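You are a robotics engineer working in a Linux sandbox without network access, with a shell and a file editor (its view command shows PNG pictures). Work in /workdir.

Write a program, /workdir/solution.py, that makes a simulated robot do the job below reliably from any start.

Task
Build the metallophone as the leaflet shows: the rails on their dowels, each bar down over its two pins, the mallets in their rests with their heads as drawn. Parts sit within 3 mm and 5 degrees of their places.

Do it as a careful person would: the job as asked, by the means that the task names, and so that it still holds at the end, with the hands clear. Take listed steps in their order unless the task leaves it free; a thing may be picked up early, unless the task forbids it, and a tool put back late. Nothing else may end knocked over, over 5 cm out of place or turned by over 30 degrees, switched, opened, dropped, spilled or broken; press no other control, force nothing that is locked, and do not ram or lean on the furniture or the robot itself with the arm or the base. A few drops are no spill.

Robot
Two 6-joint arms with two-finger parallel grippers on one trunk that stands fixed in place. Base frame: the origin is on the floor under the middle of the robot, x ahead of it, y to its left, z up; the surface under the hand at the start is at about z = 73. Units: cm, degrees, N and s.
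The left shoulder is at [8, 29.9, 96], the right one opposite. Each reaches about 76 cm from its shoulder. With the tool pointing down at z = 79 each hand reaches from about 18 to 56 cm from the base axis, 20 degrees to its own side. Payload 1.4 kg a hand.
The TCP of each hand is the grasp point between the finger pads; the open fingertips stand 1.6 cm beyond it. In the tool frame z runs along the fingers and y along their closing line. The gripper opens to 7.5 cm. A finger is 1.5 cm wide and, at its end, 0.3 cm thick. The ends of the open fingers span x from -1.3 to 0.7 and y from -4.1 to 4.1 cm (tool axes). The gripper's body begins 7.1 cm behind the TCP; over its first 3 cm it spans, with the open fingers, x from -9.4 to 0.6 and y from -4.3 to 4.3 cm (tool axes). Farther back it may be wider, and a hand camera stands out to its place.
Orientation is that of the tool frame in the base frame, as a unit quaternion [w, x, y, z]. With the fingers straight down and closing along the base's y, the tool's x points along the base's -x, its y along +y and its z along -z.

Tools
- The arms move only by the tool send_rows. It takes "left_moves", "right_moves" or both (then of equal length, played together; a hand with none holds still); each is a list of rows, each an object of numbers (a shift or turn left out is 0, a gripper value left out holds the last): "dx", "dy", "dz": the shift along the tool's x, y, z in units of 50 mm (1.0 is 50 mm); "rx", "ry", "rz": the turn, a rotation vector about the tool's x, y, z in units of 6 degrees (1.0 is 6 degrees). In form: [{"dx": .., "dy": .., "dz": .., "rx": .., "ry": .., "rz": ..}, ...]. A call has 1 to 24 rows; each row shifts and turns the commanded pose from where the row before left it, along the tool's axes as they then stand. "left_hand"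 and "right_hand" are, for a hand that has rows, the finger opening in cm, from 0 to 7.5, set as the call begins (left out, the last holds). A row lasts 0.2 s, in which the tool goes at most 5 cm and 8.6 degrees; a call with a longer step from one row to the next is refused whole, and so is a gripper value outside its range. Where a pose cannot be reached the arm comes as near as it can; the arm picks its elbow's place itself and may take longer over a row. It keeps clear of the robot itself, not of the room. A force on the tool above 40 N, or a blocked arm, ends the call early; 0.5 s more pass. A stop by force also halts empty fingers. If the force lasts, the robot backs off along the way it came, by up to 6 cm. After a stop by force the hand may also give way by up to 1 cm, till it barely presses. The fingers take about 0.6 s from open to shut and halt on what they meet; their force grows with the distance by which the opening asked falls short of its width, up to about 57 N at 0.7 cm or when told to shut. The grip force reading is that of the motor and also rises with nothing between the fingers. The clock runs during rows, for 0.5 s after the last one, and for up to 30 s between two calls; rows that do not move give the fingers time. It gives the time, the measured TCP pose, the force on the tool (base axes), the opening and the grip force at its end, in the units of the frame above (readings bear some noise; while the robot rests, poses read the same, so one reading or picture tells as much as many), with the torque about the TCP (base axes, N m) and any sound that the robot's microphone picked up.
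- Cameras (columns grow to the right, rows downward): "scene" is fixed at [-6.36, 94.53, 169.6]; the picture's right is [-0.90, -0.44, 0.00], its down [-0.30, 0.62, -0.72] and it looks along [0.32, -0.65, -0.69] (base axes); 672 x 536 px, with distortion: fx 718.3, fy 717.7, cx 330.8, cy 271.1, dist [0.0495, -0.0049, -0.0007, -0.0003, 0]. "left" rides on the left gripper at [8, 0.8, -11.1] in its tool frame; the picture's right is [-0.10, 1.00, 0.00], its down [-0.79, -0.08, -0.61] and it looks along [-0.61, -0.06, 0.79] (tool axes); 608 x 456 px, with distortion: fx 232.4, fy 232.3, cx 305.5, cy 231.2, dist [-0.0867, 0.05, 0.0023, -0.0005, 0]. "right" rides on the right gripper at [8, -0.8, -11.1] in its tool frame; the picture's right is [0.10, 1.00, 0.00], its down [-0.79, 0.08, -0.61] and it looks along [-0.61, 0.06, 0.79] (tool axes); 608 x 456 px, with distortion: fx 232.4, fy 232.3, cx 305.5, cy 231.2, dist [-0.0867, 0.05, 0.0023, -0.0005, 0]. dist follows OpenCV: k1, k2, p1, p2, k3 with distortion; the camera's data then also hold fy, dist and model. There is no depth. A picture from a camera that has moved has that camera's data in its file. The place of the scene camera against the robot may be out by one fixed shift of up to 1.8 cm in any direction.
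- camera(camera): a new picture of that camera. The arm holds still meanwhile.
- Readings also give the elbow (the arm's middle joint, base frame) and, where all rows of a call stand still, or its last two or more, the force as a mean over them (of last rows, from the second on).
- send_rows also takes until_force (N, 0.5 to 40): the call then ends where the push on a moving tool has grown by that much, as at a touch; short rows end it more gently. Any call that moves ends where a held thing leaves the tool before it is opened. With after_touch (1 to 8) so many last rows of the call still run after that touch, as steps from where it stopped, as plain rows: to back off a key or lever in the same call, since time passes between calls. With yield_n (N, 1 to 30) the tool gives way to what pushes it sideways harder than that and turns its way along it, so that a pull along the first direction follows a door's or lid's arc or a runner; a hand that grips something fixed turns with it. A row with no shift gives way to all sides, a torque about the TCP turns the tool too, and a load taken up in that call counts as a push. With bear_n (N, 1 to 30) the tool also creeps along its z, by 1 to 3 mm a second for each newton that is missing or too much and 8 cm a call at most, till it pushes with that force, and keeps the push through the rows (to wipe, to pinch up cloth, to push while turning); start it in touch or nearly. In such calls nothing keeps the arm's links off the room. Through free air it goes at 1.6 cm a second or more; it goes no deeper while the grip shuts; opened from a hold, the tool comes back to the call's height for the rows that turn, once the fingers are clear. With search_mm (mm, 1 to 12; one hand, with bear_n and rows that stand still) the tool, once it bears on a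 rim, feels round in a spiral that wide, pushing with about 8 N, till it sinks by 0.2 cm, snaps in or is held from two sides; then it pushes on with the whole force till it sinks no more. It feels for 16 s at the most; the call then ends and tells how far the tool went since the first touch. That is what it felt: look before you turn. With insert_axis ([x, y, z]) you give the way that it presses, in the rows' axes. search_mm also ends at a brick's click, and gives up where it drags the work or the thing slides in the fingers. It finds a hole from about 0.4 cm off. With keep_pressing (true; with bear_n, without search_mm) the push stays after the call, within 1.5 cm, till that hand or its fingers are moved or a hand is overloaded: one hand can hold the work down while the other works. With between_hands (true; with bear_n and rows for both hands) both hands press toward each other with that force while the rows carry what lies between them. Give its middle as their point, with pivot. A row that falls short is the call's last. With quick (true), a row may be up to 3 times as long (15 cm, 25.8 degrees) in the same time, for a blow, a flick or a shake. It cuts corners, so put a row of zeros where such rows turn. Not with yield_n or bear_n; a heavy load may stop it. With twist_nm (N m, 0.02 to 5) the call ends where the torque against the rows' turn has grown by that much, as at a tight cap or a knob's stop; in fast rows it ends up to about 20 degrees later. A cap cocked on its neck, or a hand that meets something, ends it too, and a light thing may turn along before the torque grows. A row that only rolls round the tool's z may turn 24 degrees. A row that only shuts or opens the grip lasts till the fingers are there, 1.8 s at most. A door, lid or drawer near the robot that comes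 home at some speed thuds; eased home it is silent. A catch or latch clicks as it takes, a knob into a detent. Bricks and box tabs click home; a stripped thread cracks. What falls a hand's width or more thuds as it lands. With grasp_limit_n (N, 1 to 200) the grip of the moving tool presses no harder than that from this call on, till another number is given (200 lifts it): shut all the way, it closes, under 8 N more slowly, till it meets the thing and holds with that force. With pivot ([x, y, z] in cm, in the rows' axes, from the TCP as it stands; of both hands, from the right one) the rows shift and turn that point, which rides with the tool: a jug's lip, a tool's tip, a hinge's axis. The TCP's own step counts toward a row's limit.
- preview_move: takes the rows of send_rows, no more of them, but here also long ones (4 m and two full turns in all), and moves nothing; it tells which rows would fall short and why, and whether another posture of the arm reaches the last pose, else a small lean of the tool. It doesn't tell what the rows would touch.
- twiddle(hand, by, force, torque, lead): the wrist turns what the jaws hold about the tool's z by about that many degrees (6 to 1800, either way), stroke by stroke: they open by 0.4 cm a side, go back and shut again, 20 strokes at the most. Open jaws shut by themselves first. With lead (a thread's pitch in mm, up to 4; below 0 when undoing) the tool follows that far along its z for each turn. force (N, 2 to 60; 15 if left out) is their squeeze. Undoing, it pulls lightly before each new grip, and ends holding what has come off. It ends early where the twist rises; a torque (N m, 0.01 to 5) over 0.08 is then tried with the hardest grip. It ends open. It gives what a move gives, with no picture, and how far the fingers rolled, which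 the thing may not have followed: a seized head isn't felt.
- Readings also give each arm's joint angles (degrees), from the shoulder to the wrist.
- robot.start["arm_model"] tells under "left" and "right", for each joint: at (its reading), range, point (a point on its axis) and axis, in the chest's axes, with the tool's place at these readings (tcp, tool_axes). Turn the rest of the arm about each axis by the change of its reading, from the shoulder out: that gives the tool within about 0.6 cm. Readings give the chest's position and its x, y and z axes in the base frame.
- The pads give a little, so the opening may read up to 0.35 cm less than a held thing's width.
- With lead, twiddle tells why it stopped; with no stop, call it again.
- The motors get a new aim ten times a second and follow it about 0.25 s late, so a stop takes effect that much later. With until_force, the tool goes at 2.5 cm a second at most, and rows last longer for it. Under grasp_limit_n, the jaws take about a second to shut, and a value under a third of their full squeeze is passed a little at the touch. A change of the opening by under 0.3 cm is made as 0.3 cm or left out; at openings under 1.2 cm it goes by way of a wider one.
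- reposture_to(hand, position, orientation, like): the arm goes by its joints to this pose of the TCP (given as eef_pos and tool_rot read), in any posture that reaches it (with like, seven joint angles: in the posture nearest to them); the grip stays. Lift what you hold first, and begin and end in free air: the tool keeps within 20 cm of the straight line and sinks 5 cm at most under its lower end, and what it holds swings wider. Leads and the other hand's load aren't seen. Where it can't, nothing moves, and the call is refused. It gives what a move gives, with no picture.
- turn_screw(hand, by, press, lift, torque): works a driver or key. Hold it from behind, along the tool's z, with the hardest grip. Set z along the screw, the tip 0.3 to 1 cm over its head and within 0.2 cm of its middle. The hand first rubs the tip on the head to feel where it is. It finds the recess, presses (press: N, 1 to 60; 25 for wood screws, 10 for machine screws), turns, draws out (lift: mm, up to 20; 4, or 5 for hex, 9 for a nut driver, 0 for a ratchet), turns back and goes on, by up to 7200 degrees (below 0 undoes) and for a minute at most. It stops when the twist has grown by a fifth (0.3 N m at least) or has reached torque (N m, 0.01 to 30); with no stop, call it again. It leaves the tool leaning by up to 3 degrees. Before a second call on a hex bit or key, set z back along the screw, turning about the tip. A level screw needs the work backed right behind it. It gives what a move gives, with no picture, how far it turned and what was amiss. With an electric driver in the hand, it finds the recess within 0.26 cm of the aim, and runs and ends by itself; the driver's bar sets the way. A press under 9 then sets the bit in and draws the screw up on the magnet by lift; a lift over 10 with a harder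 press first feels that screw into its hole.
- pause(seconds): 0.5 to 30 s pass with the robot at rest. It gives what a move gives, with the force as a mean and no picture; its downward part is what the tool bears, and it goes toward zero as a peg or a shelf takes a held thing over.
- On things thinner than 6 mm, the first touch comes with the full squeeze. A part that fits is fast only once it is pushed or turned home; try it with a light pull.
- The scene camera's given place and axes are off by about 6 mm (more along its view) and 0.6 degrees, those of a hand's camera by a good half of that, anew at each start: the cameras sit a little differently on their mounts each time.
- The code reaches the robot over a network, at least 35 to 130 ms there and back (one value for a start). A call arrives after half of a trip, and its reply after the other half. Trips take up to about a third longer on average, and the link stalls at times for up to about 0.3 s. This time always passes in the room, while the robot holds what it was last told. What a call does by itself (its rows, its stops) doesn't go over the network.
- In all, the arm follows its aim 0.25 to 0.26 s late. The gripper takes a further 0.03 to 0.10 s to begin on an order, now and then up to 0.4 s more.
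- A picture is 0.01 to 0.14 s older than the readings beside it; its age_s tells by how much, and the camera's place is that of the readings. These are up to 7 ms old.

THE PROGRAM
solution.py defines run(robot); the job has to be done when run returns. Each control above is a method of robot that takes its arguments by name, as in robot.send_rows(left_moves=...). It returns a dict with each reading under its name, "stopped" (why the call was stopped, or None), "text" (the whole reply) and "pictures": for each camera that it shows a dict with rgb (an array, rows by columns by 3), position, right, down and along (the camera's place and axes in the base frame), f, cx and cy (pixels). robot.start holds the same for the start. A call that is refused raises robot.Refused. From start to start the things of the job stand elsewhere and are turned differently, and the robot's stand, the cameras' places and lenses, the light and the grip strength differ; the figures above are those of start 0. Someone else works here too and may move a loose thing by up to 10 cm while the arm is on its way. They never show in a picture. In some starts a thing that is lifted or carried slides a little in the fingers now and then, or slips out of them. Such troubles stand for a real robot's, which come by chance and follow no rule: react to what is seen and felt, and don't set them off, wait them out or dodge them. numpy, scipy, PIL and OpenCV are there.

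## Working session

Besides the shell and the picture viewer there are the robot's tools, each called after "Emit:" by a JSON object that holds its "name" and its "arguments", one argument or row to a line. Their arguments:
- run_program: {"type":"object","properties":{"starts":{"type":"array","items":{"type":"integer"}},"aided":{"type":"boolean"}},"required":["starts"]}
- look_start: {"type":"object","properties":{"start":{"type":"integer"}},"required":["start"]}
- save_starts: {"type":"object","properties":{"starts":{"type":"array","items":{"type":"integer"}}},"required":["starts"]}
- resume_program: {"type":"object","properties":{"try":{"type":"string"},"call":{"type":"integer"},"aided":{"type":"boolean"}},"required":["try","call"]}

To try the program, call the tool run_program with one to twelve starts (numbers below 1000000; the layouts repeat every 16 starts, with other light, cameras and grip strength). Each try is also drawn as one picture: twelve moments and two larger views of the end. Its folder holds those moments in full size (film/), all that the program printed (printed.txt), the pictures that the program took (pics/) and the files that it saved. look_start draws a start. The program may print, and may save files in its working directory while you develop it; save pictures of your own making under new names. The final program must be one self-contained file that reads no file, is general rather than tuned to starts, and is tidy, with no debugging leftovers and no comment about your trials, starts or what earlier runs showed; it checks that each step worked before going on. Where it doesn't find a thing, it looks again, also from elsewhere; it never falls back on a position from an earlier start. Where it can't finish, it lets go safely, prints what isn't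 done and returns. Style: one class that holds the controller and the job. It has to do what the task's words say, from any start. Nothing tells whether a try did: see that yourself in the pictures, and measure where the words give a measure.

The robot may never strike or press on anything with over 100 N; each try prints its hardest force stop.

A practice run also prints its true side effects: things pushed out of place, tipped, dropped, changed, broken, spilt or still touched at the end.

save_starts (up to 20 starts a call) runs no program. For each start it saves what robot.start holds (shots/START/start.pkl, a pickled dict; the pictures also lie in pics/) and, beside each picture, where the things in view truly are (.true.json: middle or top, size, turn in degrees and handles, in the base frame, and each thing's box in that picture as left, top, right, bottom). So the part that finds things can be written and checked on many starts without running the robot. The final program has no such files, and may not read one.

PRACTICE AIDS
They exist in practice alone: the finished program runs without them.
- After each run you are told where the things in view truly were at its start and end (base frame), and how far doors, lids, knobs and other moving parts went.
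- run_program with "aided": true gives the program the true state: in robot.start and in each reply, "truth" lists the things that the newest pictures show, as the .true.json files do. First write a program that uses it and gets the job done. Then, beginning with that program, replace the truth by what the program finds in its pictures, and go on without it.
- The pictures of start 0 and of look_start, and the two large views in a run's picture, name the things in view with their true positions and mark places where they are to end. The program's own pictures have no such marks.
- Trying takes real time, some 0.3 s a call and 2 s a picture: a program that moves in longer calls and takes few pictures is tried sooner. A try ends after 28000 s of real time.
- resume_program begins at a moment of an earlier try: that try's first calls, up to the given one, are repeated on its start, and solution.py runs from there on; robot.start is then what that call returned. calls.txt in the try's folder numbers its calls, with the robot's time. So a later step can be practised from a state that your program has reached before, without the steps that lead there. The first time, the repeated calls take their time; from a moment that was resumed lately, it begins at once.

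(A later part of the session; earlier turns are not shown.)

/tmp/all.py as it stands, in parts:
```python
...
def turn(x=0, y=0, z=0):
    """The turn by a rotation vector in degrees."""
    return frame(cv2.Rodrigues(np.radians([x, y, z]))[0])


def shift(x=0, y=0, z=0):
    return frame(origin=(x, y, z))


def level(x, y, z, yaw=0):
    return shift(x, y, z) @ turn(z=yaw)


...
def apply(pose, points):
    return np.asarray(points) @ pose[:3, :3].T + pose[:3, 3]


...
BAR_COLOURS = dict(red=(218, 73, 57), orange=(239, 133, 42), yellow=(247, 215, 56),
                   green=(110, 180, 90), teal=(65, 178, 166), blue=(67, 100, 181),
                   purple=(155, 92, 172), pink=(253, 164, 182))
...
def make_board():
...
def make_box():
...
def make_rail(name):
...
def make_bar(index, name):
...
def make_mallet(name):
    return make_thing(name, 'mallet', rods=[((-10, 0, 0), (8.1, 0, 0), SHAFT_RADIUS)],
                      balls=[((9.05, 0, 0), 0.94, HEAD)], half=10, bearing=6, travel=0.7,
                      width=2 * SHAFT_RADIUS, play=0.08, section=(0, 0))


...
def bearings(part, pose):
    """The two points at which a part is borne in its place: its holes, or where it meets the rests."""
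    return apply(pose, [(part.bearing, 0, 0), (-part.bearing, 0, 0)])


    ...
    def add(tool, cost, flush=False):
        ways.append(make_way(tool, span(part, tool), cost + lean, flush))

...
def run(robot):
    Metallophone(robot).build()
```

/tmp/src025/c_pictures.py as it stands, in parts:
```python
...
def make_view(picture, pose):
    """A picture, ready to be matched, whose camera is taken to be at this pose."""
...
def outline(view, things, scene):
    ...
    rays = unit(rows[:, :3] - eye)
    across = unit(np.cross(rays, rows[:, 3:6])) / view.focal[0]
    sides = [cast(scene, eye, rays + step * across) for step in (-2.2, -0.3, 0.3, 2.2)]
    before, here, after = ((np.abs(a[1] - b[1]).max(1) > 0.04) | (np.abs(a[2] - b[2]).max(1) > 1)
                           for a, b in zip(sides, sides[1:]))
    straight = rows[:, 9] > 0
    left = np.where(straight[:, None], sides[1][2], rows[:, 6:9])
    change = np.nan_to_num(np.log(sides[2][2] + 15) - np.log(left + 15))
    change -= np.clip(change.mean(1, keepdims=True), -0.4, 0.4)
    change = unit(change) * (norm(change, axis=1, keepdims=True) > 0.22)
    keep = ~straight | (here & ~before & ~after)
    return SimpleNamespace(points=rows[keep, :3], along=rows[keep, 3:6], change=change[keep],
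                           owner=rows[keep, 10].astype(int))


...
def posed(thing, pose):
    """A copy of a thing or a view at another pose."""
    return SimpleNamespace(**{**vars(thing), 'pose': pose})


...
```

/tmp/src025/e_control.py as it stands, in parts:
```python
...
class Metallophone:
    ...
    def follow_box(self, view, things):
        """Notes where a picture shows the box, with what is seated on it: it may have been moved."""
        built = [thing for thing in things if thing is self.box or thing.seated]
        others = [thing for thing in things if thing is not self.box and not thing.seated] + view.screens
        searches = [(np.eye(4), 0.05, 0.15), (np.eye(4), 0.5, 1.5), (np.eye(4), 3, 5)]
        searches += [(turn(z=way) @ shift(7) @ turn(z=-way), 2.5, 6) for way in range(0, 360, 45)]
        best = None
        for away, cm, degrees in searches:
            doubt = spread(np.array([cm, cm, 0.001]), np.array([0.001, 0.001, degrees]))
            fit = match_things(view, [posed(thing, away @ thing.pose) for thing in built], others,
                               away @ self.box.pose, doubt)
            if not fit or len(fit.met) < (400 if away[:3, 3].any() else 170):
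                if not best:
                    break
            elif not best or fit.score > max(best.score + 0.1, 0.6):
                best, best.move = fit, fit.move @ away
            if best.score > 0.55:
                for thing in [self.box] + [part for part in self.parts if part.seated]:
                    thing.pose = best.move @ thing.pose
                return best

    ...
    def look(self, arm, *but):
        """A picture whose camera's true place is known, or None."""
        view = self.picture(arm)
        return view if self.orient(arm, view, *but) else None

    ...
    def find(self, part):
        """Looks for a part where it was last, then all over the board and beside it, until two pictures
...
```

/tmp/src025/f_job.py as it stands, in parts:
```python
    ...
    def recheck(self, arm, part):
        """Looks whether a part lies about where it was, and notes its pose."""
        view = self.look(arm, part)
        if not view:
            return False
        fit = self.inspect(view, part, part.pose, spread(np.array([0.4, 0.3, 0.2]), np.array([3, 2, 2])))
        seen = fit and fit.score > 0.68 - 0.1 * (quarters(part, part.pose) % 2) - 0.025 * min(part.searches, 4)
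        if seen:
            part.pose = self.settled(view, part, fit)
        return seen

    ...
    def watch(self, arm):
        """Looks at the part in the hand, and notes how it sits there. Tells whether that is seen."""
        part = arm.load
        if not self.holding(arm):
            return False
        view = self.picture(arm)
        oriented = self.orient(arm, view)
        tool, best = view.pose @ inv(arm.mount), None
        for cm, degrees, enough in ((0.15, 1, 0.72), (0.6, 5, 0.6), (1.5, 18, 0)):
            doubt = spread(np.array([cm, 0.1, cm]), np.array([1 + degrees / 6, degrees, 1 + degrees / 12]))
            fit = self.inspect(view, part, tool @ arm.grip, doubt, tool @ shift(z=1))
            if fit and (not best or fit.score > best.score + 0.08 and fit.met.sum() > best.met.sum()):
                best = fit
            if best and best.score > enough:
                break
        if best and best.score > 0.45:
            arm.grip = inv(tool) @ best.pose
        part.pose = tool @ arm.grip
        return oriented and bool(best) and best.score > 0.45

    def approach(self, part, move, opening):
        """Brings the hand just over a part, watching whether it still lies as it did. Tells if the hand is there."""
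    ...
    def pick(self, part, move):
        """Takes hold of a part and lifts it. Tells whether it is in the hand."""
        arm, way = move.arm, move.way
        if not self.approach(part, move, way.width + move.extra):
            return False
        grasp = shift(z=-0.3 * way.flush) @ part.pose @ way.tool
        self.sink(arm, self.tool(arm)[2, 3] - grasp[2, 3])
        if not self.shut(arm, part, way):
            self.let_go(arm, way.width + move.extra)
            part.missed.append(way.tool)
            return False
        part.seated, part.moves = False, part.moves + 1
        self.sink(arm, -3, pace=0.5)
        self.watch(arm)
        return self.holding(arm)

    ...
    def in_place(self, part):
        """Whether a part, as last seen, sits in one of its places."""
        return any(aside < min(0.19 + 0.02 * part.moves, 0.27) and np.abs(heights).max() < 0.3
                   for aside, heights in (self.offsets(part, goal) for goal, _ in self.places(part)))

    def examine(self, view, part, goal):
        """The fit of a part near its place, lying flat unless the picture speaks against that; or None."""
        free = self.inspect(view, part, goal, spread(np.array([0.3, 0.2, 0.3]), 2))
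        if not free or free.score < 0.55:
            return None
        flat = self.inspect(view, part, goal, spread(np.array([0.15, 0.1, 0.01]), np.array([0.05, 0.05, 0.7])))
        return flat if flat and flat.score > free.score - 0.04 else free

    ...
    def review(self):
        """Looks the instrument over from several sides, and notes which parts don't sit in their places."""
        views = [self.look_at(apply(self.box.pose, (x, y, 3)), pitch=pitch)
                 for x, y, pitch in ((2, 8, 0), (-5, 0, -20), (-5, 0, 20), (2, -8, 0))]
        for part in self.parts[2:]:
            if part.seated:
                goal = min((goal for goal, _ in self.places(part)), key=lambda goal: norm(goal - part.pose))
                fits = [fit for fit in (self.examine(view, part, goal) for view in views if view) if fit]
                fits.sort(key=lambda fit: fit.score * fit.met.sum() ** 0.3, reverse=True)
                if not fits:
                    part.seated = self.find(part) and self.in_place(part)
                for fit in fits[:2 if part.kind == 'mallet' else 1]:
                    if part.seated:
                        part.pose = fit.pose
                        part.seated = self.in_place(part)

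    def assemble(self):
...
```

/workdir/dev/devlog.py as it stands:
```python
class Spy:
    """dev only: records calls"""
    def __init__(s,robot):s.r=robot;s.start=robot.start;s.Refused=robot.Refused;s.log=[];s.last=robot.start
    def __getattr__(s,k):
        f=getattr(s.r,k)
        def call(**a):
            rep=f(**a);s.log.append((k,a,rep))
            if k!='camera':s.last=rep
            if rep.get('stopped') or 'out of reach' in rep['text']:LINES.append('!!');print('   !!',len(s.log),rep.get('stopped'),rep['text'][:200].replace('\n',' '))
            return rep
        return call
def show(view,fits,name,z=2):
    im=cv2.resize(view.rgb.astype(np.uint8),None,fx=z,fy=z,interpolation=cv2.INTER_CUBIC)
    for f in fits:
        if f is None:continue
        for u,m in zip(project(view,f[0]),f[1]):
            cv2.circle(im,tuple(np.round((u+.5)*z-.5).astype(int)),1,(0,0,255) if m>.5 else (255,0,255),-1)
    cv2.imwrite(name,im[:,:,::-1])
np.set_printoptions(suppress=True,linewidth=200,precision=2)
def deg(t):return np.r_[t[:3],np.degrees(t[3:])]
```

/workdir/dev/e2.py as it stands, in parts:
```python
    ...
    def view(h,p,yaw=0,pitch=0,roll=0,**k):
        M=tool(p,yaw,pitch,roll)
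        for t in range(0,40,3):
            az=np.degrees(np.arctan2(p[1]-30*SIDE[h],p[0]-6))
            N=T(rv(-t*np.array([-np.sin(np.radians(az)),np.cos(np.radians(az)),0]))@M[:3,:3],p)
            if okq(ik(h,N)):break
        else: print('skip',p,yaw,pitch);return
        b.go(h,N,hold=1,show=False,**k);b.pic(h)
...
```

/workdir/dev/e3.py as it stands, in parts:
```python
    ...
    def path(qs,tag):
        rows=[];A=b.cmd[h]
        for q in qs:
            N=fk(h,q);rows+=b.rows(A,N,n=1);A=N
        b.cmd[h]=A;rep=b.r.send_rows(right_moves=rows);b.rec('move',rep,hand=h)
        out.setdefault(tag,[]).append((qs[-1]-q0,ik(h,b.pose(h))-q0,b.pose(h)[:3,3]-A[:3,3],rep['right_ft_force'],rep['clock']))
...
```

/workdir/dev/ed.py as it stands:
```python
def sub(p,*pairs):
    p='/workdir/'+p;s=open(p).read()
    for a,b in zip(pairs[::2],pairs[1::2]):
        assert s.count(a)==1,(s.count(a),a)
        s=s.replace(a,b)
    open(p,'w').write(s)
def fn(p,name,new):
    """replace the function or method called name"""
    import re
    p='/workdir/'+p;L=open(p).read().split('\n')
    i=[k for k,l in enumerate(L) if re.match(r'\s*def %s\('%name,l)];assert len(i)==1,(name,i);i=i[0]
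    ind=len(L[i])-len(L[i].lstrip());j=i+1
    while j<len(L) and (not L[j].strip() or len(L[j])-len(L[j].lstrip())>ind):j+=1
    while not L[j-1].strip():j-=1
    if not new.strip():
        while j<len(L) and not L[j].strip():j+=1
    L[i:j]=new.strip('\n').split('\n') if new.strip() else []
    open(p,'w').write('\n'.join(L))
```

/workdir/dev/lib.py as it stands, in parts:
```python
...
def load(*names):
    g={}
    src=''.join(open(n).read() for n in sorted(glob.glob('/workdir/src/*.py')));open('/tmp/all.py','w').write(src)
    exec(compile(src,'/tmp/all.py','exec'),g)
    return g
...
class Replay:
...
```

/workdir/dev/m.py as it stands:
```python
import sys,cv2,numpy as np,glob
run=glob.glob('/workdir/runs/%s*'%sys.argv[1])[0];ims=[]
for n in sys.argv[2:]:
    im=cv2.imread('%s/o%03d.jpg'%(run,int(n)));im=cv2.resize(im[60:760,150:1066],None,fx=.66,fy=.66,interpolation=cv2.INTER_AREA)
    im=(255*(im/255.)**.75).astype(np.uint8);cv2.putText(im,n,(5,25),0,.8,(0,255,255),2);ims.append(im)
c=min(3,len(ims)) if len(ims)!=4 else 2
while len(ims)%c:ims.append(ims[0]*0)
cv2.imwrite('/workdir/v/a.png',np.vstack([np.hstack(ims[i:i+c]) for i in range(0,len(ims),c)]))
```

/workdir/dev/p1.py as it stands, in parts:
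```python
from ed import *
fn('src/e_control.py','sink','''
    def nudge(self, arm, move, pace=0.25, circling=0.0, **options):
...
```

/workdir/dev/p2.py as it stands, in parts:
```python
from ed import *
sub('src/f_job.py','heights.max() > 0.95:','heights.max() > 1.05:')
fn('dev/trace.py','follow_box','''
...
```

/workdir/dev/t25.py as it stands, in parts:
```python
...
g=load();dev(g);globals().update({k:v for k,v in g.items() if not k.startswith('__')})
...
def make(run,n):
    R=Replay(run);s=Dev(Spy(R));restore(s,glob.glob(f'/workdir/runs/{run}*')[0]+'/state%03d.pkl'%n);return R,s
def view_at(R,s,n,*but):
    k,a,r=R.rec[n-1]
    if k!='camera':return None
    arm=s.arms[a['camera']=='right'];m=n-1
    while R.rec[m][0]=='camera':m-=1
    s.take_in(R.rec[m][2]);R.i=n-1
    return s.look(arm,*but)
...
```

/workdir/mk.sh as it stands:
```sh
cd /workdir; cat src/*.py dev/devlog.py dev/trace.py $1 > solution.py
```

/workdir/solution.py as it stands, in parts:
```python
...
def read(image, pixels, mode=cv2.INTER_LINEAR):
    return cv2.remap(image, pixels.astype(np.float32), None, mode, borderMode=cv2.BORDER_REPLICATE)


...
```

```bash
cd /workdir && python - <<'E'
import sys;sys.path.insert(0,'dev')
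from ed import *
sub('src/c_pictures.py',"""    change -= np.clip(change.mean(1, keepdims=True), -0.4, 0.4)
""","""    shading = np.where(np.minimum(sides[1][3], sides[2][3]) < 0, np.inf, 0.4)      # paper may lie on the table
    change -= np.clip(change.mean(1), -shading, shading)[:, None]
""")
E
cat > dev/t34.py <<'E'
# A/B of the matcher on recorded fits: t34.py who step
from t25 import *
from multiprocessing import Pool
who,step=sys.argv[1].split(','),int(sys.argv[2])
KIT={t.name:t for t in [make_board(),make_box(),make_rail('rail'),make_mallet('mallet')]+[make_bar(i,n) for i,n in enumerate(BAR_COLOURS)]}
def one(run):
    R=Replay(run);out=[];seen=set()
    L=[o for o in pickle.load(open(f'/tmp/fits_{run}.pkl','rb')) if o['who'] in who and (o['n'],o['who']) not in seen and not seen.add((o['n'],o['who']))]
    for o in L[::step]:
        k,a,r=R.rec[o['n']-1];v=make_view(r['pictures'][a['camera']],o['pose']);v.hidden=np.unpackbits(o['hidden'])[:v.hidden.size].reshape(v.hidden.shape)>0
        T=lambda l:[posed(KIT[n],p) for n,p in l]
        f=g['_mt'](v,T(o['things']),T(o['others']),o['pivot'],o['doubt'])
        if f and o['score']:
            name,P=o['things'][0]
            if o['who'] in('locate',):P=o['pivot']
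            d=apply(f.move@P,[(4,0,0),(-4,0,0)])-apply(o['move']@P,[(4,0,0),(-4,0,0)])
            out.append((run[-2:],o['n'],o['who'],KIT[name].kind,o['score'],f.score,norm(d,axis=1).max()*10))
    return out
runs=sorted(p.split('fits_')[-1][:-4] for p in glob.glob('/tmp/fits_*'))
with Pool(2) as P:A=sum(P.map(one,runs,1),[])
for key in sorted({a[2:4] for a in A}):
    B=np.array([a[4:] for a in A if a[2:4]==key]);print(key,len(B),'old',np.percentile(B[:,0],[1,10,50]),'new',np.percentile(B[:,1],[1,10,50]),'moved mm',np.percentile(B[:,2],[50,90,99,100]))
for a in sorted(A,key=lambda a:-a[6])[:8]:print(a[:4],np.array(a[4:]))
for a in sorted(A,key=lambda a:a[5]-a[4])[:4]:print('worse',a[:4],np.array(a[4:]))
E
cd dev && time OMP_NUM_THREADS=1 OPENBLAS_NUM_THREADS=1 python t34.py watch,recheck,examine 1 2>&1 | cut -c1-200
```

```text
('examine', 'bar') 104 old [0.6  0.65 0.78] new [0.7  0.73 0.8 ] moved mm [0.   0.77 2.89 3.21]
('examine', 'mallet') 21 old [0.67 0.69 0.8 ] new [0.67 0.69 0.8 ] moved mm [0. 0. 0. 0.]
('examine', 'rail') 16 old [0.63 0.65 0.72] new [0.63 0.65 0.72] moved mm [0. 0. 0. 0.]
('recheck', 'bar') 174 old [0.72 0.79 0.83] new [0.72 0.79 0.83] moved mm [0.   0.   0.   0.07]
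('recheck', 'mallet') 44 old [0.68 0.7  0.79] new [0.68 0.7  0.79] moved mm [0. 0. 0. 0.]
('recheck', 'rail') 34 old [0.59 0.78 0.81] new [0.59 0.78 0.81] moved mm [0. 0. 0. 0.]
('watch', 'bar') 551 old [0.56 0.65 0.74] new [0.63 0.69 0.78] moved mm [0.09 0.54 1.84 3.99]
('watch', 'mallet') 230 old [0.67 0.73 0.8 ] new [0.67 0.73 0.8 ] moved mm [0. 0. 0. 0.]
('watch', 'rail') 130 old [0.64 0.67 0.74] new [0.64 0.67 0.74] moved mm [0. 0. 0. 0.]
('73', 161, 'watch', 'bar') [0.6  0.64 3.99]
('66', 216, 'watch', 'bar') [0.64 0.79 3.64]
('75', 209, 'examine', 'bar') [0.74 0.81 3.21]
('65', 222, 'examine', 'bar') [0.7  0.81 2.92]
('75', 300, 'watch', 'bar') [0.58 0.58 2.63]
('66', 214, 'watch', 'bar') [0.66 0.81 2.49]
('78', 204, 'watch', 'bar') [0.66 0.67 2.06]
('73', 153, 'watch', 'bar') [0.61 0.73 1.99]
worse ('75', 166, 'watch', 'bar') [0.79 0.7  0.42]
worse ('75', 170, 'watch', 'bar') [0.78 0.72 0.27]
worse ('66', 208, 'watch', 'bar') [0.82 0.76 0.5 ]
worse ('66', 204, 'watch', 'bar') [0.79 0.73 0.05]
real	0m43.599s
user	1m21.686s
sys	0m1.931s
```

```bash
cd /workdir/dev && time OMP_NUM_THREADS=1 OPENBLAS_NUM_THREADS=1 python t34.py locate,follow_box,judge 3 2>&1 | cut -c1-200; cd ..; p(){ awk -v a=$2 -v b=$3 '$1+0>=a && $1+0<=b' runs/025_start$1/printed.txt | cut -c1-150; echo; }; p 68 13 48 | head -24; p 76 44 56
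```

```text
('follow_box', 'box') 406 old [0.46 0.64 0.73] new [0.46 0.64 0.73] moved mm [0.   0.01 0.04 0.15]
('judge', 'bar') 7 old [0.82 0.83 0.84] new [0.82 0.83 0.84] moved mm [0. 0. 0. 0.]
('judge', 'rail') 9 old [0.39 0.69 0.82] new [0.39 0.69 0.82] moved mm [0. 0. 0. 0.]
('locate', 'board') 454 old [0.61 0.68 0.74] new [0.61 0.67 0.75] moved mm [0.01 0.08 0.97 3.65]
('77', 79, 'locate', 'board') [0.66 0.66 3.65]
('77', 160, 'locate', 'board') [0.59 0.6  2.43]
('76', 3, 'locate', 'board') [0.69 0.66 1.36]
('75', 436, 'locate', 'board') [0.77 0.74 1.3 ]
('73', 163, 'locate', 'board') [0.68 0.66 1.1 ]
('66', 266, 'locate', 'board') [0.76 0.75 0.86]
('73', 173, 'locate', 'board') [0.68 0.67 0.84]
('66', 3, 'locate', 'board') [0.71 0.7  0.73]
worse ('73', 46, 'follow_box', 'box') [0.8  0.68 0.03]
worse ('77', 347, 'locate', 'board') [0.79 0.72 0.13]
worse ('68', 153, 'locate', 'board') [0.7  0.65 0.17]
worse ('68', 142, 'locate', 'board') [0.64 0.59 0.46]
 13   26   spot rail 1.01 [-13.03  -0.04   0.  ] 90 slope -0 bank -0 11
 13   26   spot rail 0.98 [-7.83  0.04 -0.  ] 90 slope 0 bank -0 6
 13   26   spot red bar 1.03 [  2.9  -28.52   1.2 ] 90 slope 0 bank -0 13
 13   26   spot orange bar 1.01 [ 8.26 28.52  1.2 ] 90 slope 0 bank -0 8
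 13   26   spot yellow bar 0.96 [ 13.6  -28.45   1.2 ] 91 slope -0 bank -0 6
 13   26   spot green bar 1.03 [-2.6  28.51  1.2 ] 90 slope -0 bank 0 6
 13   26   spot teal bar 1.02 [ -2.57 -28.51   1.2 ] 90 slope 0 bank 0 11
 13   26   spot blue bar 1.02 [13.65 28.52  1.2 ] 90 slope 0 bank 0 8
 13   26   spot purple bar 1.03 [  8.2  -28.42   1.2 ] 90 slope 0 bank -0 6
 13   26   spot pink bar 1.03 [ 2.86 28.53  1.2 ] 90 slope -0 bank 0 8
 13   26   spot mallet 0.96 [-11.1   28.13   1.42] 90 slope -0 bank -0 6
 13   26   spot mallet 0.95 [-11.09 -28.08   1.42] -90 slope -0 bank 0 11
 13   26 ROUTE rail left final c1 t30/30 l31/13   0s
 16   61   recheck True cam 0.72/1192 d0.46/0.8 box 0.59 0.4,0.1,0.0 0.81 0.81 [-0.03 -0.01 -0.    0.    0.    0.02]
 18   64    BOX MOVED cam 0.72/1072 d0.14/0.3 box 0.62 4.8,2.1,0.2
 18   64   recheck True cam 0.72/1072 d0.14/0.3 box 0.62 4.8,2.1,0.2 0.82 0.82 [ 0.04  0.   -0.    0.    0.   -0.01]
 21   71   shut True 4.06 amiss [-0.01  0.15 -0.01] 
 23   73   watch True w4.06 cam 0.75/1078 d0.05/0.0 box 0.58 4.7,2.0,0.3 0.80 slip 0.02/0.1  F2
 23   73  route rail left final c1 t29/30 l32/12   0s
 25   79   watch True w4.06 cam 0.70/323 d0.60/0.3 box 0.77 4.7,1.9,0.3 0.80 slip 0.03/0.1 off [ 2.5  1.3 30.4  3.   1.3 29.6] F2
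 27   82   watch True w4.06 cam 0.72/244 d0.09/0.5 box 0.78 4.7,2.0,0.3 0.77 slip 0.01/0.1 off [-1.9  0.7 15.6 -3.7  0.8 14.4] F1
 29   84   watch True w4.06 cam 0.73/228 d0.04/0.3 box 0.78 4.7,1.9,0.3 0.77 slip 0.00/0.1 off [-0.7 -0.7 13.4 -0.6 -0.7 13.1] F2
 31   87   watch True w4.06 cam 0.71/232 d0.05/0.2 box 0.78 4.7,1.9,0.3 0.78 slip 0.01/0.1 off [-0.3 -0.2 17.1 -0.3 -0.2 17.2] F3
 31   87   lower
 44  114   recheck True cam 0.77/92 d0.09/0.5 0.78 0.72 [-0.02 -0.05  0.    0.    0.    0.01]
 47  120   shut True 4.06 amiss [-0.36 -0.05 -0.6 ] 
 49  122    locate failed right cam 0.68/44 d0.00/0.0
 49  122    locate failed right cam 0.67/45 d0.00/0.0
 49  122    locate failed right cam 0.67/47 d0.00/0.0
 49  122   watch False w4.06 cam 0.67/47 d0.00/0.0 0.64 0.62 slip 0.59/0.9  F0
 49  122  route rail right final c0 t20/20 l2/19   0s
 53  136   watch True w4.06 cam 0.72/549 d0.18/0.6 box 0.72 0.0,-0.1,0.0 0.72 slip 0.05/0.5 off [-3.1  0.2 34.4 -9.   0.4 30.8] F1
 55  139   watch True w4.06 cam 0.69/484 d0.29/0.3 box 0.69 -0.0,-0.0,0.0 0.70 0.70 slip 0.02/0.3 off [ 0.3 -2.3 27.3  1.9 -2.3 27.2] F1

real	2m38.691s
user	5m2.882s
sys	0m1.601s
```

```bash
cd /workdir && awk '$1+0>=36 && $1+0<=44' runs/025_start76/printed.txt | cut -c1-150; python dev/m.py 025_start76 42 44 49
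```

```text
 38   98   confirm rail True True cam 0.75/875 d0.09/0.1 box 0.75 0.0,-0.1,0.0 0.63 0.63 [ 0.8  0.5 -0.  -0.1  0.4 -0. ]
 38   98 ROUTE rail right final c10 t20/20 l2/20   0s
 42  112   recheck True cam 0.72/140 d0.76/1.3 0.79 0.79 [ 0.05 -0.04 -0.    0.   -0.01 -0.24]
 44  114   recheck True cam 0.77/92 d0.09/0.5 0.78 0.72 [-0.02 -0.05  0.    0.    0.    0.01]
```

View /workdir/v/a.png

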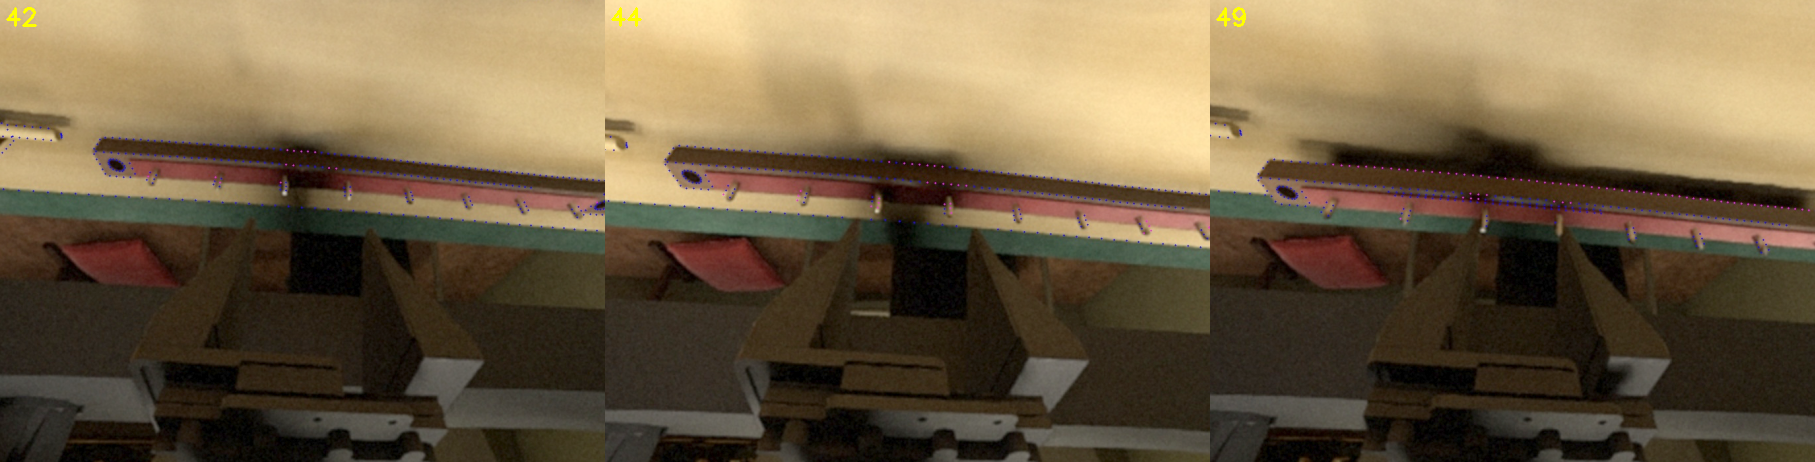

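```bash
cd /workdir && python - <<'E'
import sys;sys.path.insert(0,'dev')
from ed import *
sub('src/e_control.py',"fit.score > max(best.score + 0.1, 0.6)","fit.score > max(best.score + 0.1, 0.65)")
sub('src/f_job.py',"""        view = self.look(arm, part)
        if not view:
            return False
        fit = self.inspect""","""        view = self.look(arm, part) or self.look(arm)       # with little else in sight, go by the part itself
        if not view:
            return False
        fit = self.inspect""",
"""        tool, best = view.pose @ inv(arm.mount), None
""","""        tool, best = view.pose @ inv(arm.mount), None
        loose = (0.01, 1, 0.01) if part.kind == 'mallet' else 1     # the pads keep a shaft truer than it is seen
""",
"np.array([1 + degrees / 6, degrees, 1 + degrees / 12]))","np.array([1 + degrees / 6, degrees, 1 + degrees / 12]) * loose)",
"""        arm, way = move.arm, move.way
        if not self.approach(part, move, way.width + move.extra):
            return False
""","""        arm, way, planned = move.arm, move.way, part.pose
        if not self.approach(part, move, way.width + move.extra):
            if part.pose is not None and norm(part.pose - planned) < 0.4:
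                part.missed.append(way.tool)
            return False
""",
"""                fits = [fit for fit in (self.examine(view, part, goal) for view in views if view) if fit]
                fits.sort(key=lambda fit: fit.score * fit.met.sum() ** 0.3, reverse=True)
                if not fits:
                    part.seated = self.find(part) and self.in_place(part)
                for fit in fits[:2 if part.kind == 'mallet' else 1]:
                    if part.seated:
                        part.pose = fit.pose
                        part.seated = self.in_place(part)
""","""                fits = filter(None, (self.examine(view, part, goal) for view in views if view))
                clearest = sorted(fits, key=lambda fit: -fit.score * fit.met.sum() ** 0.3)[:3]
                clearest.sort(key=lambda fit: norm(bearings(part, fit.pose) - bearings(part, goal)))
                if clearest:
                    part.pose = clearest[len(clearest) // 2].pose
                part.seated = bool(clearest or self.find(part)) and self.in_place(part)
""")
E
awk 'length>120{print FILENAME": "FNR": "length}' src/*.py; cat dev/e22.py; cat dev/t28.py | head -20
```

```text
class Dropper(Dev):
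    rng=np.random.default_rng(0);carrying=False;done=()
    def travel(s,arm,tool,opening=None):
        s.carrying=arm.load is not None and not s.handing and not any(arm.load is p for p in s.done) and arm
        ok=super().travel(arm,tool,opening);s.carrying=False;return ok
    def play(s,arm,poses,opening=None,rest=0,**o):
        if s.carrying is arm and len(poses)>6:
            k=int(s.rng.uniform(.1,1)*(len(poses)-1));s.carrying=False;s.done+=(arm.load,)
            if not super().play(arm,poses[:k+1]):return False
            s.say('DROPPING',arm.load.name,(s.tool(arm)@arm.grip)[:3,3],'bank %.0f'%banking(s.tool(arm)@arm.grip))
            super().play(arm,poses[k+1:k+3],opening=arm.opening+.8,rest=2);super().play(arm,[],opening=0,rest=3);return False
        return super().play(arm,poses,opening,rest,**o)
def run(robot):
    robot=Spy(robot);s=Dropper(robot);s.rng=np.random.default_rng(int(1e4*abs(robot.start['left_eef_pos'][0]+robot.start['right_eef_pos'][1])))
    try:s.build()
    except Exception:print(traceback.format_exc())
    finally:
        pickle.dump((robot.start,robot.log),open('log.pkl','wb'))
        print(' '*1500+'\nBRIEF',s.brief(),[p.name for p in s.parts if not p.seated])
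from t25 import *
for n in(328,695,712):
    R,s=make('023_start51',n);p=s.bars[1];print(n,p.pose[:3,3],banking(p.pose),[b.seated for b in s.bars])
    m=s.route(p);t=time.time();m=s.shove(p);print(m and ((m.end-p.pose)[:3,3],m.arm.hand,m.cost),time.time()-t)
```

```bash
cd /workdir && cat > dev/t35.py <<'E'
# the box believed elsewhere than it is: does a picture put it right?
from t25 import *
import io,contextlib
rng=np.random.default_rng(1)
for run,st,ns in(('025_start75',149,(152,154,159,163)),('025_start68',13,(6,11,13,16))):
  for n in ns:
    res=[]
    for d in(2,5,9):
        R,s=make(run,st);s.snap=lambda:0
        if R.rec[n-1][0]!='camera':continue
        true=s.box.pose;a=rng.uniform(0,360);off=level(0,0,0,a)@shift(d)@turn(z=-a+rng.uniform(-6,6))
        for t in [s.box]+[p for p in s.parts if p.seated]:t.pose=off@t.pose
        t=time.time()
        with contextlib.redirect_stdout(io.StringIO()):v=view_at(R,s,n)
        res.append('%s %.1f (%.0fs)'%(bool(v),norm((s.box.pose-true)[:3,3]),time.time()-t))
    print(run,n,res)
E
cd dev && OMP_NUM_THREADS=1 timeout 550 python t35.py 2>&1 | cut -c1-200
```

```text
025_start75 152 ['True 0.5 (1s)', 'True 0.3 (1s)', 'True 8.9 (4s)']
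025_start75 154 ['True 2.1 (3s)', 'True 5.2 (4s)', 'True 9.0 (4s)']
025_start75 159 ['True 2.3 (1s)', 'True 4.9 (3s)', 'True 8.9 (0s)']
025_start75 163 []
025_start68 6 ['True 0.0 (1s)', 'True 0.0 (2s)', 'True 0.0 (2s)']
025_start68 11 ['True 0.1 (1s)', 'True 0.1 (2s)', 'True 0.1 (1s)']
025_start68 13 ['True 0.2 (1s)', 'True 0.1 (2s)', 'True 0.2 (2s)']
025_start68 16 ['True 0.4 (1s)', 'True 4.9 (5s)', 'True 8.7 (5s)']
```

```bash
cd /workdir && ./mk.sh dev/e22.py && python -c "import ast;ast.parse(open('solution.py').read())"
```

```text
(no output)
```

Emit:
{"name": "run_program", "arguments": {
  "starts": [84,95,89]
}}

```text
start 84: the program ran to its end; ended at 1724 s after 907 calls; force stops 0; side effects: none; picture: runs/026_start84/film.png
truly, at the start (base frame, cm): pin rail middle [38.7, 4.0, 75.3], turned -90.0 degrees; pin rail middle [33.5, 4.0, 75.3], turned -90.0 degrees; tone bar middle [49.4, -24.5, 75.3], turned 0.0 degrees; tone bar middle [54.8, 32.5, 75.3], turned 0.0 degrees; tone bar middle [60.2, -24.5, 75.3], turned 0.0 degrees; tone bar middle [44.0, 32.5, 75.3], turned 0.0 degrees; tone bar middle [44.0, -24.5, 75.3], turned 0.0 degrees; tone bar middle [60.2, 32.5, 75.3], turned 0.0 degrees; tone bar middle [54.8, -24.5, 75.3], turned 0.0 degrees; tone bar middle [49.4, 32.5, 75.3], turned 0.0 degrees; lesson mallet middle [35.4, 32.0, 75.4], turned 90.0 degrees; lesson mallet middle [35.4, -24.0, 75.4], turned -90.0 degrees; yellow choir t-shirt middle [63.0, -50.4, 76.3], its own corners (two of the hem, then the upper outer ends) [[56.4, -50.7, 73.1], [62.1, -50.9, 73.1], [65.8, -60.2, 73.1], [57.3, -42.6, 73.6]], the middle of its top edge [71.2, -51.0, 73.2], 20% lying open
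truly, at the end (base frame, cm): pin rail middle [58.7, 4.0, 78.7], turned -92.0 degrees; pin rail middle [52.4, 4.1, 78.7], turned -88.0 degrees; tone bar middle [55.5, 17.4, 79.1], turned -90.0 degrees; tone bar middle [55.6, 13.6, 79.1], turned -91.0 degrees; tone bar middle [55.6, 9.8, 79.1], turned -91.0 degrees; tone bar middle [55.6, 5.9, 79.1], turned -91.0 degrees; tone bar middle [55.6, 2.1, 79.1], turned -91.0 degrees; tone bar middle [55.6, -1.6, 79.1], turned -91.0 degrees; tone bar middle [55.5, -5.5, 79.1], turned -92.0 degrees; tone bar middle [55.6, -9.4, 79.1], turned -91.0 degrees; lesson mallet middle [47.4, 4.1, 76.2], turned 90.0 degrees; lesson mallet middle [44.7, 4.1, 76.2], turned -90.0 degrees; workbench lamp switch middle [25.8, -65.2, 63.3], turned to 7.0 degrees (shut -7.0, open 7.0); yellow choir t-shirt middle [63.0, -50.4, 76.3], its own corners (two of the hem, then the upper outer ends) [[56.4, -50.7, 73.1], [62.1, -50.9, 73.1], [65.8, -60.2, 73.1], [57.3, -42.6, 73.6]], the middle of its top edge [71.2, -51.0, 73.2], 20% lying open
truly, parts that move: workbench lamp switch turns from -7 (shut) to 7 (open) degrees: 7 at the start, 7 to 7 on the way, 7 at the end
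3 0.4 0. ] | 0.82/119 [0.4 0.4 0. ] | 0.86/124 [0.4 0.4 0. ] | 0.77/61 [0.5 0.5 0. ]
906 1714 review blue bar True 0.81/59 [-0.5  0.9 -0. ] | 0.78/60 [-0.3  0.9 -0. ] | 0.85/65 [-0.2  0.8 -0. ] | 0.81/66 [-0.6  0.8  0.9]
906 1714 review purple bar True 0.85/77 [-0.4  0.5 -0. ] | 0.78/33 [-0.5  0.5 -0. ] | 0.78/25 [-0.6  0.4 -0. ] | 0.82/88 [-0.5  0.5  0. ]
906 1714 review pink bar True 0.80/81 [-0.3  0.5 -0. ] | 0.83/38 [ 0.2  0.3 -0. ] | 0.86/33 [-0.5  0.  -0. ] | 0.82/58 [-0.2  0.5  0. ]
906 1714 review mallet True 0.86/94 [0.9 0.6 0.4 0.6 0.  0. ] | 0.83/92 [1.1 0.6 0.6 0.6 0.  0. ] | 0.83/87 [1.4 0.5 1.2 0.5 0.  0. ] | 0.84/93 [0.6 0.6 0.5 0.6 0.  0. ]
906 1714 review mallet True 0.84/93 [0.8 0.8 0.9 0.8 0.1 0.2] | 0.83/92 [0.9 0.4 0.9 0.4 0.2 0.2] | 0.84/92 [1.1 0.7 1.2 0.7 0.2 0.2] | 0.85/93 [0.7 0.8 0.6 0.8 0.1 0.1]
The metallophone is built.
                                                                                                                                                                                                                                                                                                                                                                                                                                                                                                                                                                                                                                                                                                                                                                                                                                                                                                                                                                                                                                                                                                                                                                                                                                                                                                                                                                                                                                                                                                                                                            
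BRIEF {'ROUTE': 24, 'TRAVEL FAILED': 12, 'SEAT FAILED': 11, 'DROPPED': 12, 'FIND': 12, 'STOP': 6, 'BOX MOVED': 1, 'LOWER FAILED': 14} []

start 95: the program ran to its end; ended at 3643 s after 1220 calls; force stops 0; side effects: none; picture: runs/026_start95/film.png
truly, at the start (base frame, cm): pin rail middle [23.7, -1.0, 75.3], turned -90.0 degrees; pin rail middle [18.5, -1.0, 75.3], turned -90.0 degrees; tone bar middle [34.4, -29.5, 75.3], turned 0.0 degrees; tone bar middle [39.8, 27.5, 75.3], turned 0.0 degrees; tone bar middle [45.2, -29.5, 75.3], turned 0.0 degrees; tone bar middle [29.0, 27.5, 75.3], turned 0.0 degrees; tone bar middle [29.0, -29.5, 75.3], turned 0.0 degrees; tone bar middle [45.2, 27.5, 75.3], turned 0.0 degrees; tone bar middle [39.8, -29.5, 75.3], turned 0.0 degrees; tone bar middle [34.4, 27.5, 75.3], turned 0.0 degrees; lesson mallet middle [20.4, 27.0, 75.4], turned 90.0 degrees; lesson mallet middle [20.4, -29.0, 75.4], turned -90.0 degrees; metallophone sound box middle [37.3, -1.0, 76.2], turned -90.0 degrees; metallophone work board middle [31.5, -1.0, 74.4], turned -90.0 degrees; metallophone leaflet middle [64.1, -11.0, 86.3], turned -96.0 degrees
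truly, at the end (base frame, cm): pin rail middle [40.2, -0.8, 77.4], turned -90.0 degrees; pin rail middle [43.7, -0.9, 78.7], turned -92.0 degrees; tone bar middle [34.4, -29.5, 75.3], turned 0.0 degrees; tone bar middle [39.8, 27.5, 75.3], turned 0.0 degrees; tone bar middle [45.2, -29.5, 75.3], turned 0.0 degrees; tone bar middle [29.0, 27.5, 75.3], turned 0.0 degrees; tone bar middle [29.0, -29.5, 75.3], turned 0.0 degrees; tone bar middle [45.2, 27.5, 75.3], turned 0.0 degrees; tone bar middle [39.8, -29.5, 75.3], turned 0.0 degrees; tone bar middle [34.4, 27.5, 75.3], turned 0.0 degrees; lesson mallet middle [20.4, 27.0, 75.4], turned 90.0 degrees; lesson mallet middle [20.4, -29.0, 75.4], turned -90.0 degrees; orange record cloth middle [47.8, 51.3, 75.0], its own corners [[46.5, 50.5, 73.1], [40.5, 44.0, 73.6], [54.5, 45.0, 73.1], [52.0, 58.8, 73.1]], 29% lying open; yellow choir t-shirt middle [48.0, -55.4, 76.3], its own corners (two of the hem, then the upper outer ends) [[41.4, -55.7, 73.1], [47.0, -55.9, 73.1], [50.8, -65.3, 73.1], [42.2, -47.6, 73.6]], the middle of its top edge [56.2, -56.0, 73.2], 20% lying open
truly, parts that move: workbench lamp switch turns from -7 (shut) to 7 (open) degrees: 7 at the start, 7 to 7 on the way, 7 at the end
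 rail right final c3 t8/8 l11/11   0s
1209 3613   recheck True cam 0.75/604 d0.10/0.2 box 0.73 -0.5,0.3,0.0 0.51 [-0.11 -0.23 -0.33  3.22 -0.13 -1.45]
1209 3613  PICK FAILED 2.96
1209 3613 ROUTE rail right final c3 t16/16 l39/39   1s
1212 3624   recheck True cam 0.69/519 d0.18/0.2 box 0.71 -0.5,0.3,0.0 0.66 [-0.03 -0.01  0.11  0.92  0.19  0.32]
1214 3627   recheck True cam 0.69/434 d0.05/0.2 box 0.71 -0.5,0.3,0.0 0.64 [-0.02 -0.05 -0.02  1.14 -0.24  0.51]
1217 3634   shut False 0.0 amiss [ 0.01  0.11 -0.17] 
1219 3637  PICK FAILED 2.99
Not in place: rail, red bar, orange bar, yellow bar, green bar, teal bar, blue bar, purple bar, pink bar, mallet, mallet.
                                                                                                                                                                                                                                                                                                                                                                                                                                                                                                                                                                                                                                                                                                                                                                                                                                                                                                                                                                                                                                                                                                                                                                                                                                                                                                                                                                                                                                                                                                                                                            
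BRIEF {'ROUTE': 22, 'FIND': 19, 'PICK FAILED': 16, 'TRAVEL FAILED': 55, 'SEAT FAILED': 8, 'DROPPED': 2, '!!': 76, 'locate failed': 21, 'STOP': 2, 'LOWER FAILED': 28, 'ABANDON': 3, 'CIRCLE': 5, 'NONE': 1} ['rail', 'red bar', 'orange bar', 'yellow bar', 'green bar', 'teal bar', 'blue bar', 'purple bar', 'pink bar', 'mallet', 'mallet']

start 89: the program ran to its end; ended at 1666 s after 747 calls; force stops 0; side effects: none; picture: runs/026_start89/film.png
truly, at the start (base frame, cm): pin rail middle [33.7, -6.0, 75.3], turned -90.0 degrees; pin rail middle [28.5, -6.0, 75.3], turned -90.0 degrees; tone bar middle [44.4, -34.5, 75.3], turned 0.0 degrees; tone bar middle [49.8, 22.5, 75.3], turned 0.0 degrees; tone bar middle [55.2, -34.5, 75.3], turned 0.0 degrees; tone bar middle [39.0, 22.5, 75.3], turned 0.0 degrees; tone bar middle [39.0, -34.5, 75.3], turned 0.0 degrees; tone bar middle [55.2, 22.5, 75.3], turned 0.0 degrees; tone bar middle [49.8, -34.5, 75.3], turned 0.0 degrees; tone bar middle [44.4, 22.5, 75.3], turned 0.0 degrees; lesson mallet middle [30.4, 22.0, 75.4], turned 90.0 degrees; lesson mallet middle [30.4, -34.0, 75.4], turned -90.0 degrees; metallophone work board middle [41.5, -6.0, 74.4], turned -90.0 degrees; metallophone sound box middle [47.3, -6.0, 76.2], turned -90.0 degrees; metallophone leaflet middle [70.7, -15.1, 86.3], turned -91.0 degrees
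truly, at the end (base frame, cm): pin rail middle [53.7, -6.0, 78.7], turned -92.0 degrees; pin rail middle [47.4, -5.9, 78.7], turned -88.0 degrees; tone bar middle [50.5, 7.5, 79.1], turned -90.0 degrees; tone bar middle [50.7, 3.7, 79.1], turned -90.0 degrees; tone bar middle [50.4, -0.2, 79.1], turned -89.0 degrees; tone bar middle [50.5, -3.9, 79.1], turned -90.0 degrees; tone bar middle [50.6, -7.9, 79.1], turned -90.0 degrees; tone bar middle [50.4, -11.7, 79.1], turned -90.0 degrees; tone bar middle [50.4, -15.6, 79.1], turned -90.0 degrees; tone bar middle [50.4, -19.4, 79.1], turned -90.0 degrees; lesson mallet middle [42.4, -5.8, 76.2], turned 90.0 degrees; lesson mallet middle [39.5, -6.0, 76.2], turned -90.0 degrees; orange record cloth middle [57.8, 46.3, 75.0], its own corners [[56.5, 45.5, 73.1], [50.5, 39.1, 73.6], [64.5, 40.0, 73.1], [62.0, 53.8, 73.1]], 29% lying open; yellow choir t-shirt middle [58.0, -60.4, 76.3], its own corners (two of the hem, then the upper outer ends) [[51.4, -60.7, 73.1], [57.1, -60.9, 73.1], [60.8, -70.2, 73.1], [52.3, -52.6, 73.6]], the middle of its top edge [66.2, -61.0, 73.2], 20% lying open; metallophone work board middle [41.5, -6.0, 74.4], turned -90.0 degrees
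0. ]
746 1657 review blue bar True 0.76/62 [-1.1  0.4 -0. ] | 0.84/39 [-0.2  0.3  0. ] | 0.86/63 [-0.8  0.5 -0. ] | 0.85/109 [-0.6  0.6 -0. ]
746 1657 review purple bar True 0.78/77 [-0.9  0.3 -0. ] | 0.63/21 [ 0.2 -0.1  0. ] | 0.75/31 [-0.9 -0.2 -0. ] | 0.83/100 [-0.4  0.2 -0. ]
746 1657 review pink bar True 0.73/62 [-0.5  0.3 -0.3] | 0.81/45 [-0.2  0.3 -0. ] | 0.82/50 [-0.7  0.1 -0. ] | 0.84/46 [-0.4  0.4 -0. ]
746 1657 review mallet True 0.85/94 [0.6 1.8 0.7 1.8 0.  0. ] | 0.83/91 [0.5 2.  0.8 2.  0.  0. ] | 0.81/87 [1.2 1.6 1.5 1.6 0.  0. ] | 0.85/93 [0.5 1.8 0.7 1.8 0.  0. ]
746 1657 review mallet True 0.82/91 [-0.3 -0.  -0.3 -0.   0.  -0. ] | 0.84/92 [-0.3 -0.  -0.3 -0.  -0.  -0. ] | 0.84/88 [0.1 0.  0.2 0.  0.  0. ] | 0.84/93 [-0.2  0.1 -0.4  0.1  0.   0. ]
The metallophone is built.
                                                                                                                                                                                                                                                                                                                                                                                                                                                                                                                                                                                                                                                                                                                                                                                                                                                                                                                                                                                                                                                                                                                                                                                                                                                                                                                                                                                                                                                                                                                                                            
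BRIEF {'ROUTE': 31, 'TRAVEL FAILED': 12, 'SEAT FAILED': 11, 'DROPPED': 12, 'FIND': 16, 'HANDED': 3, 'ABANDON': 3, 'PICK FAILED': 2, 'NONE': 1, 'DRAG': 1, 'STOP': 5, 'CIRCLE': 1, 'BOX MOVED': 1} []
```

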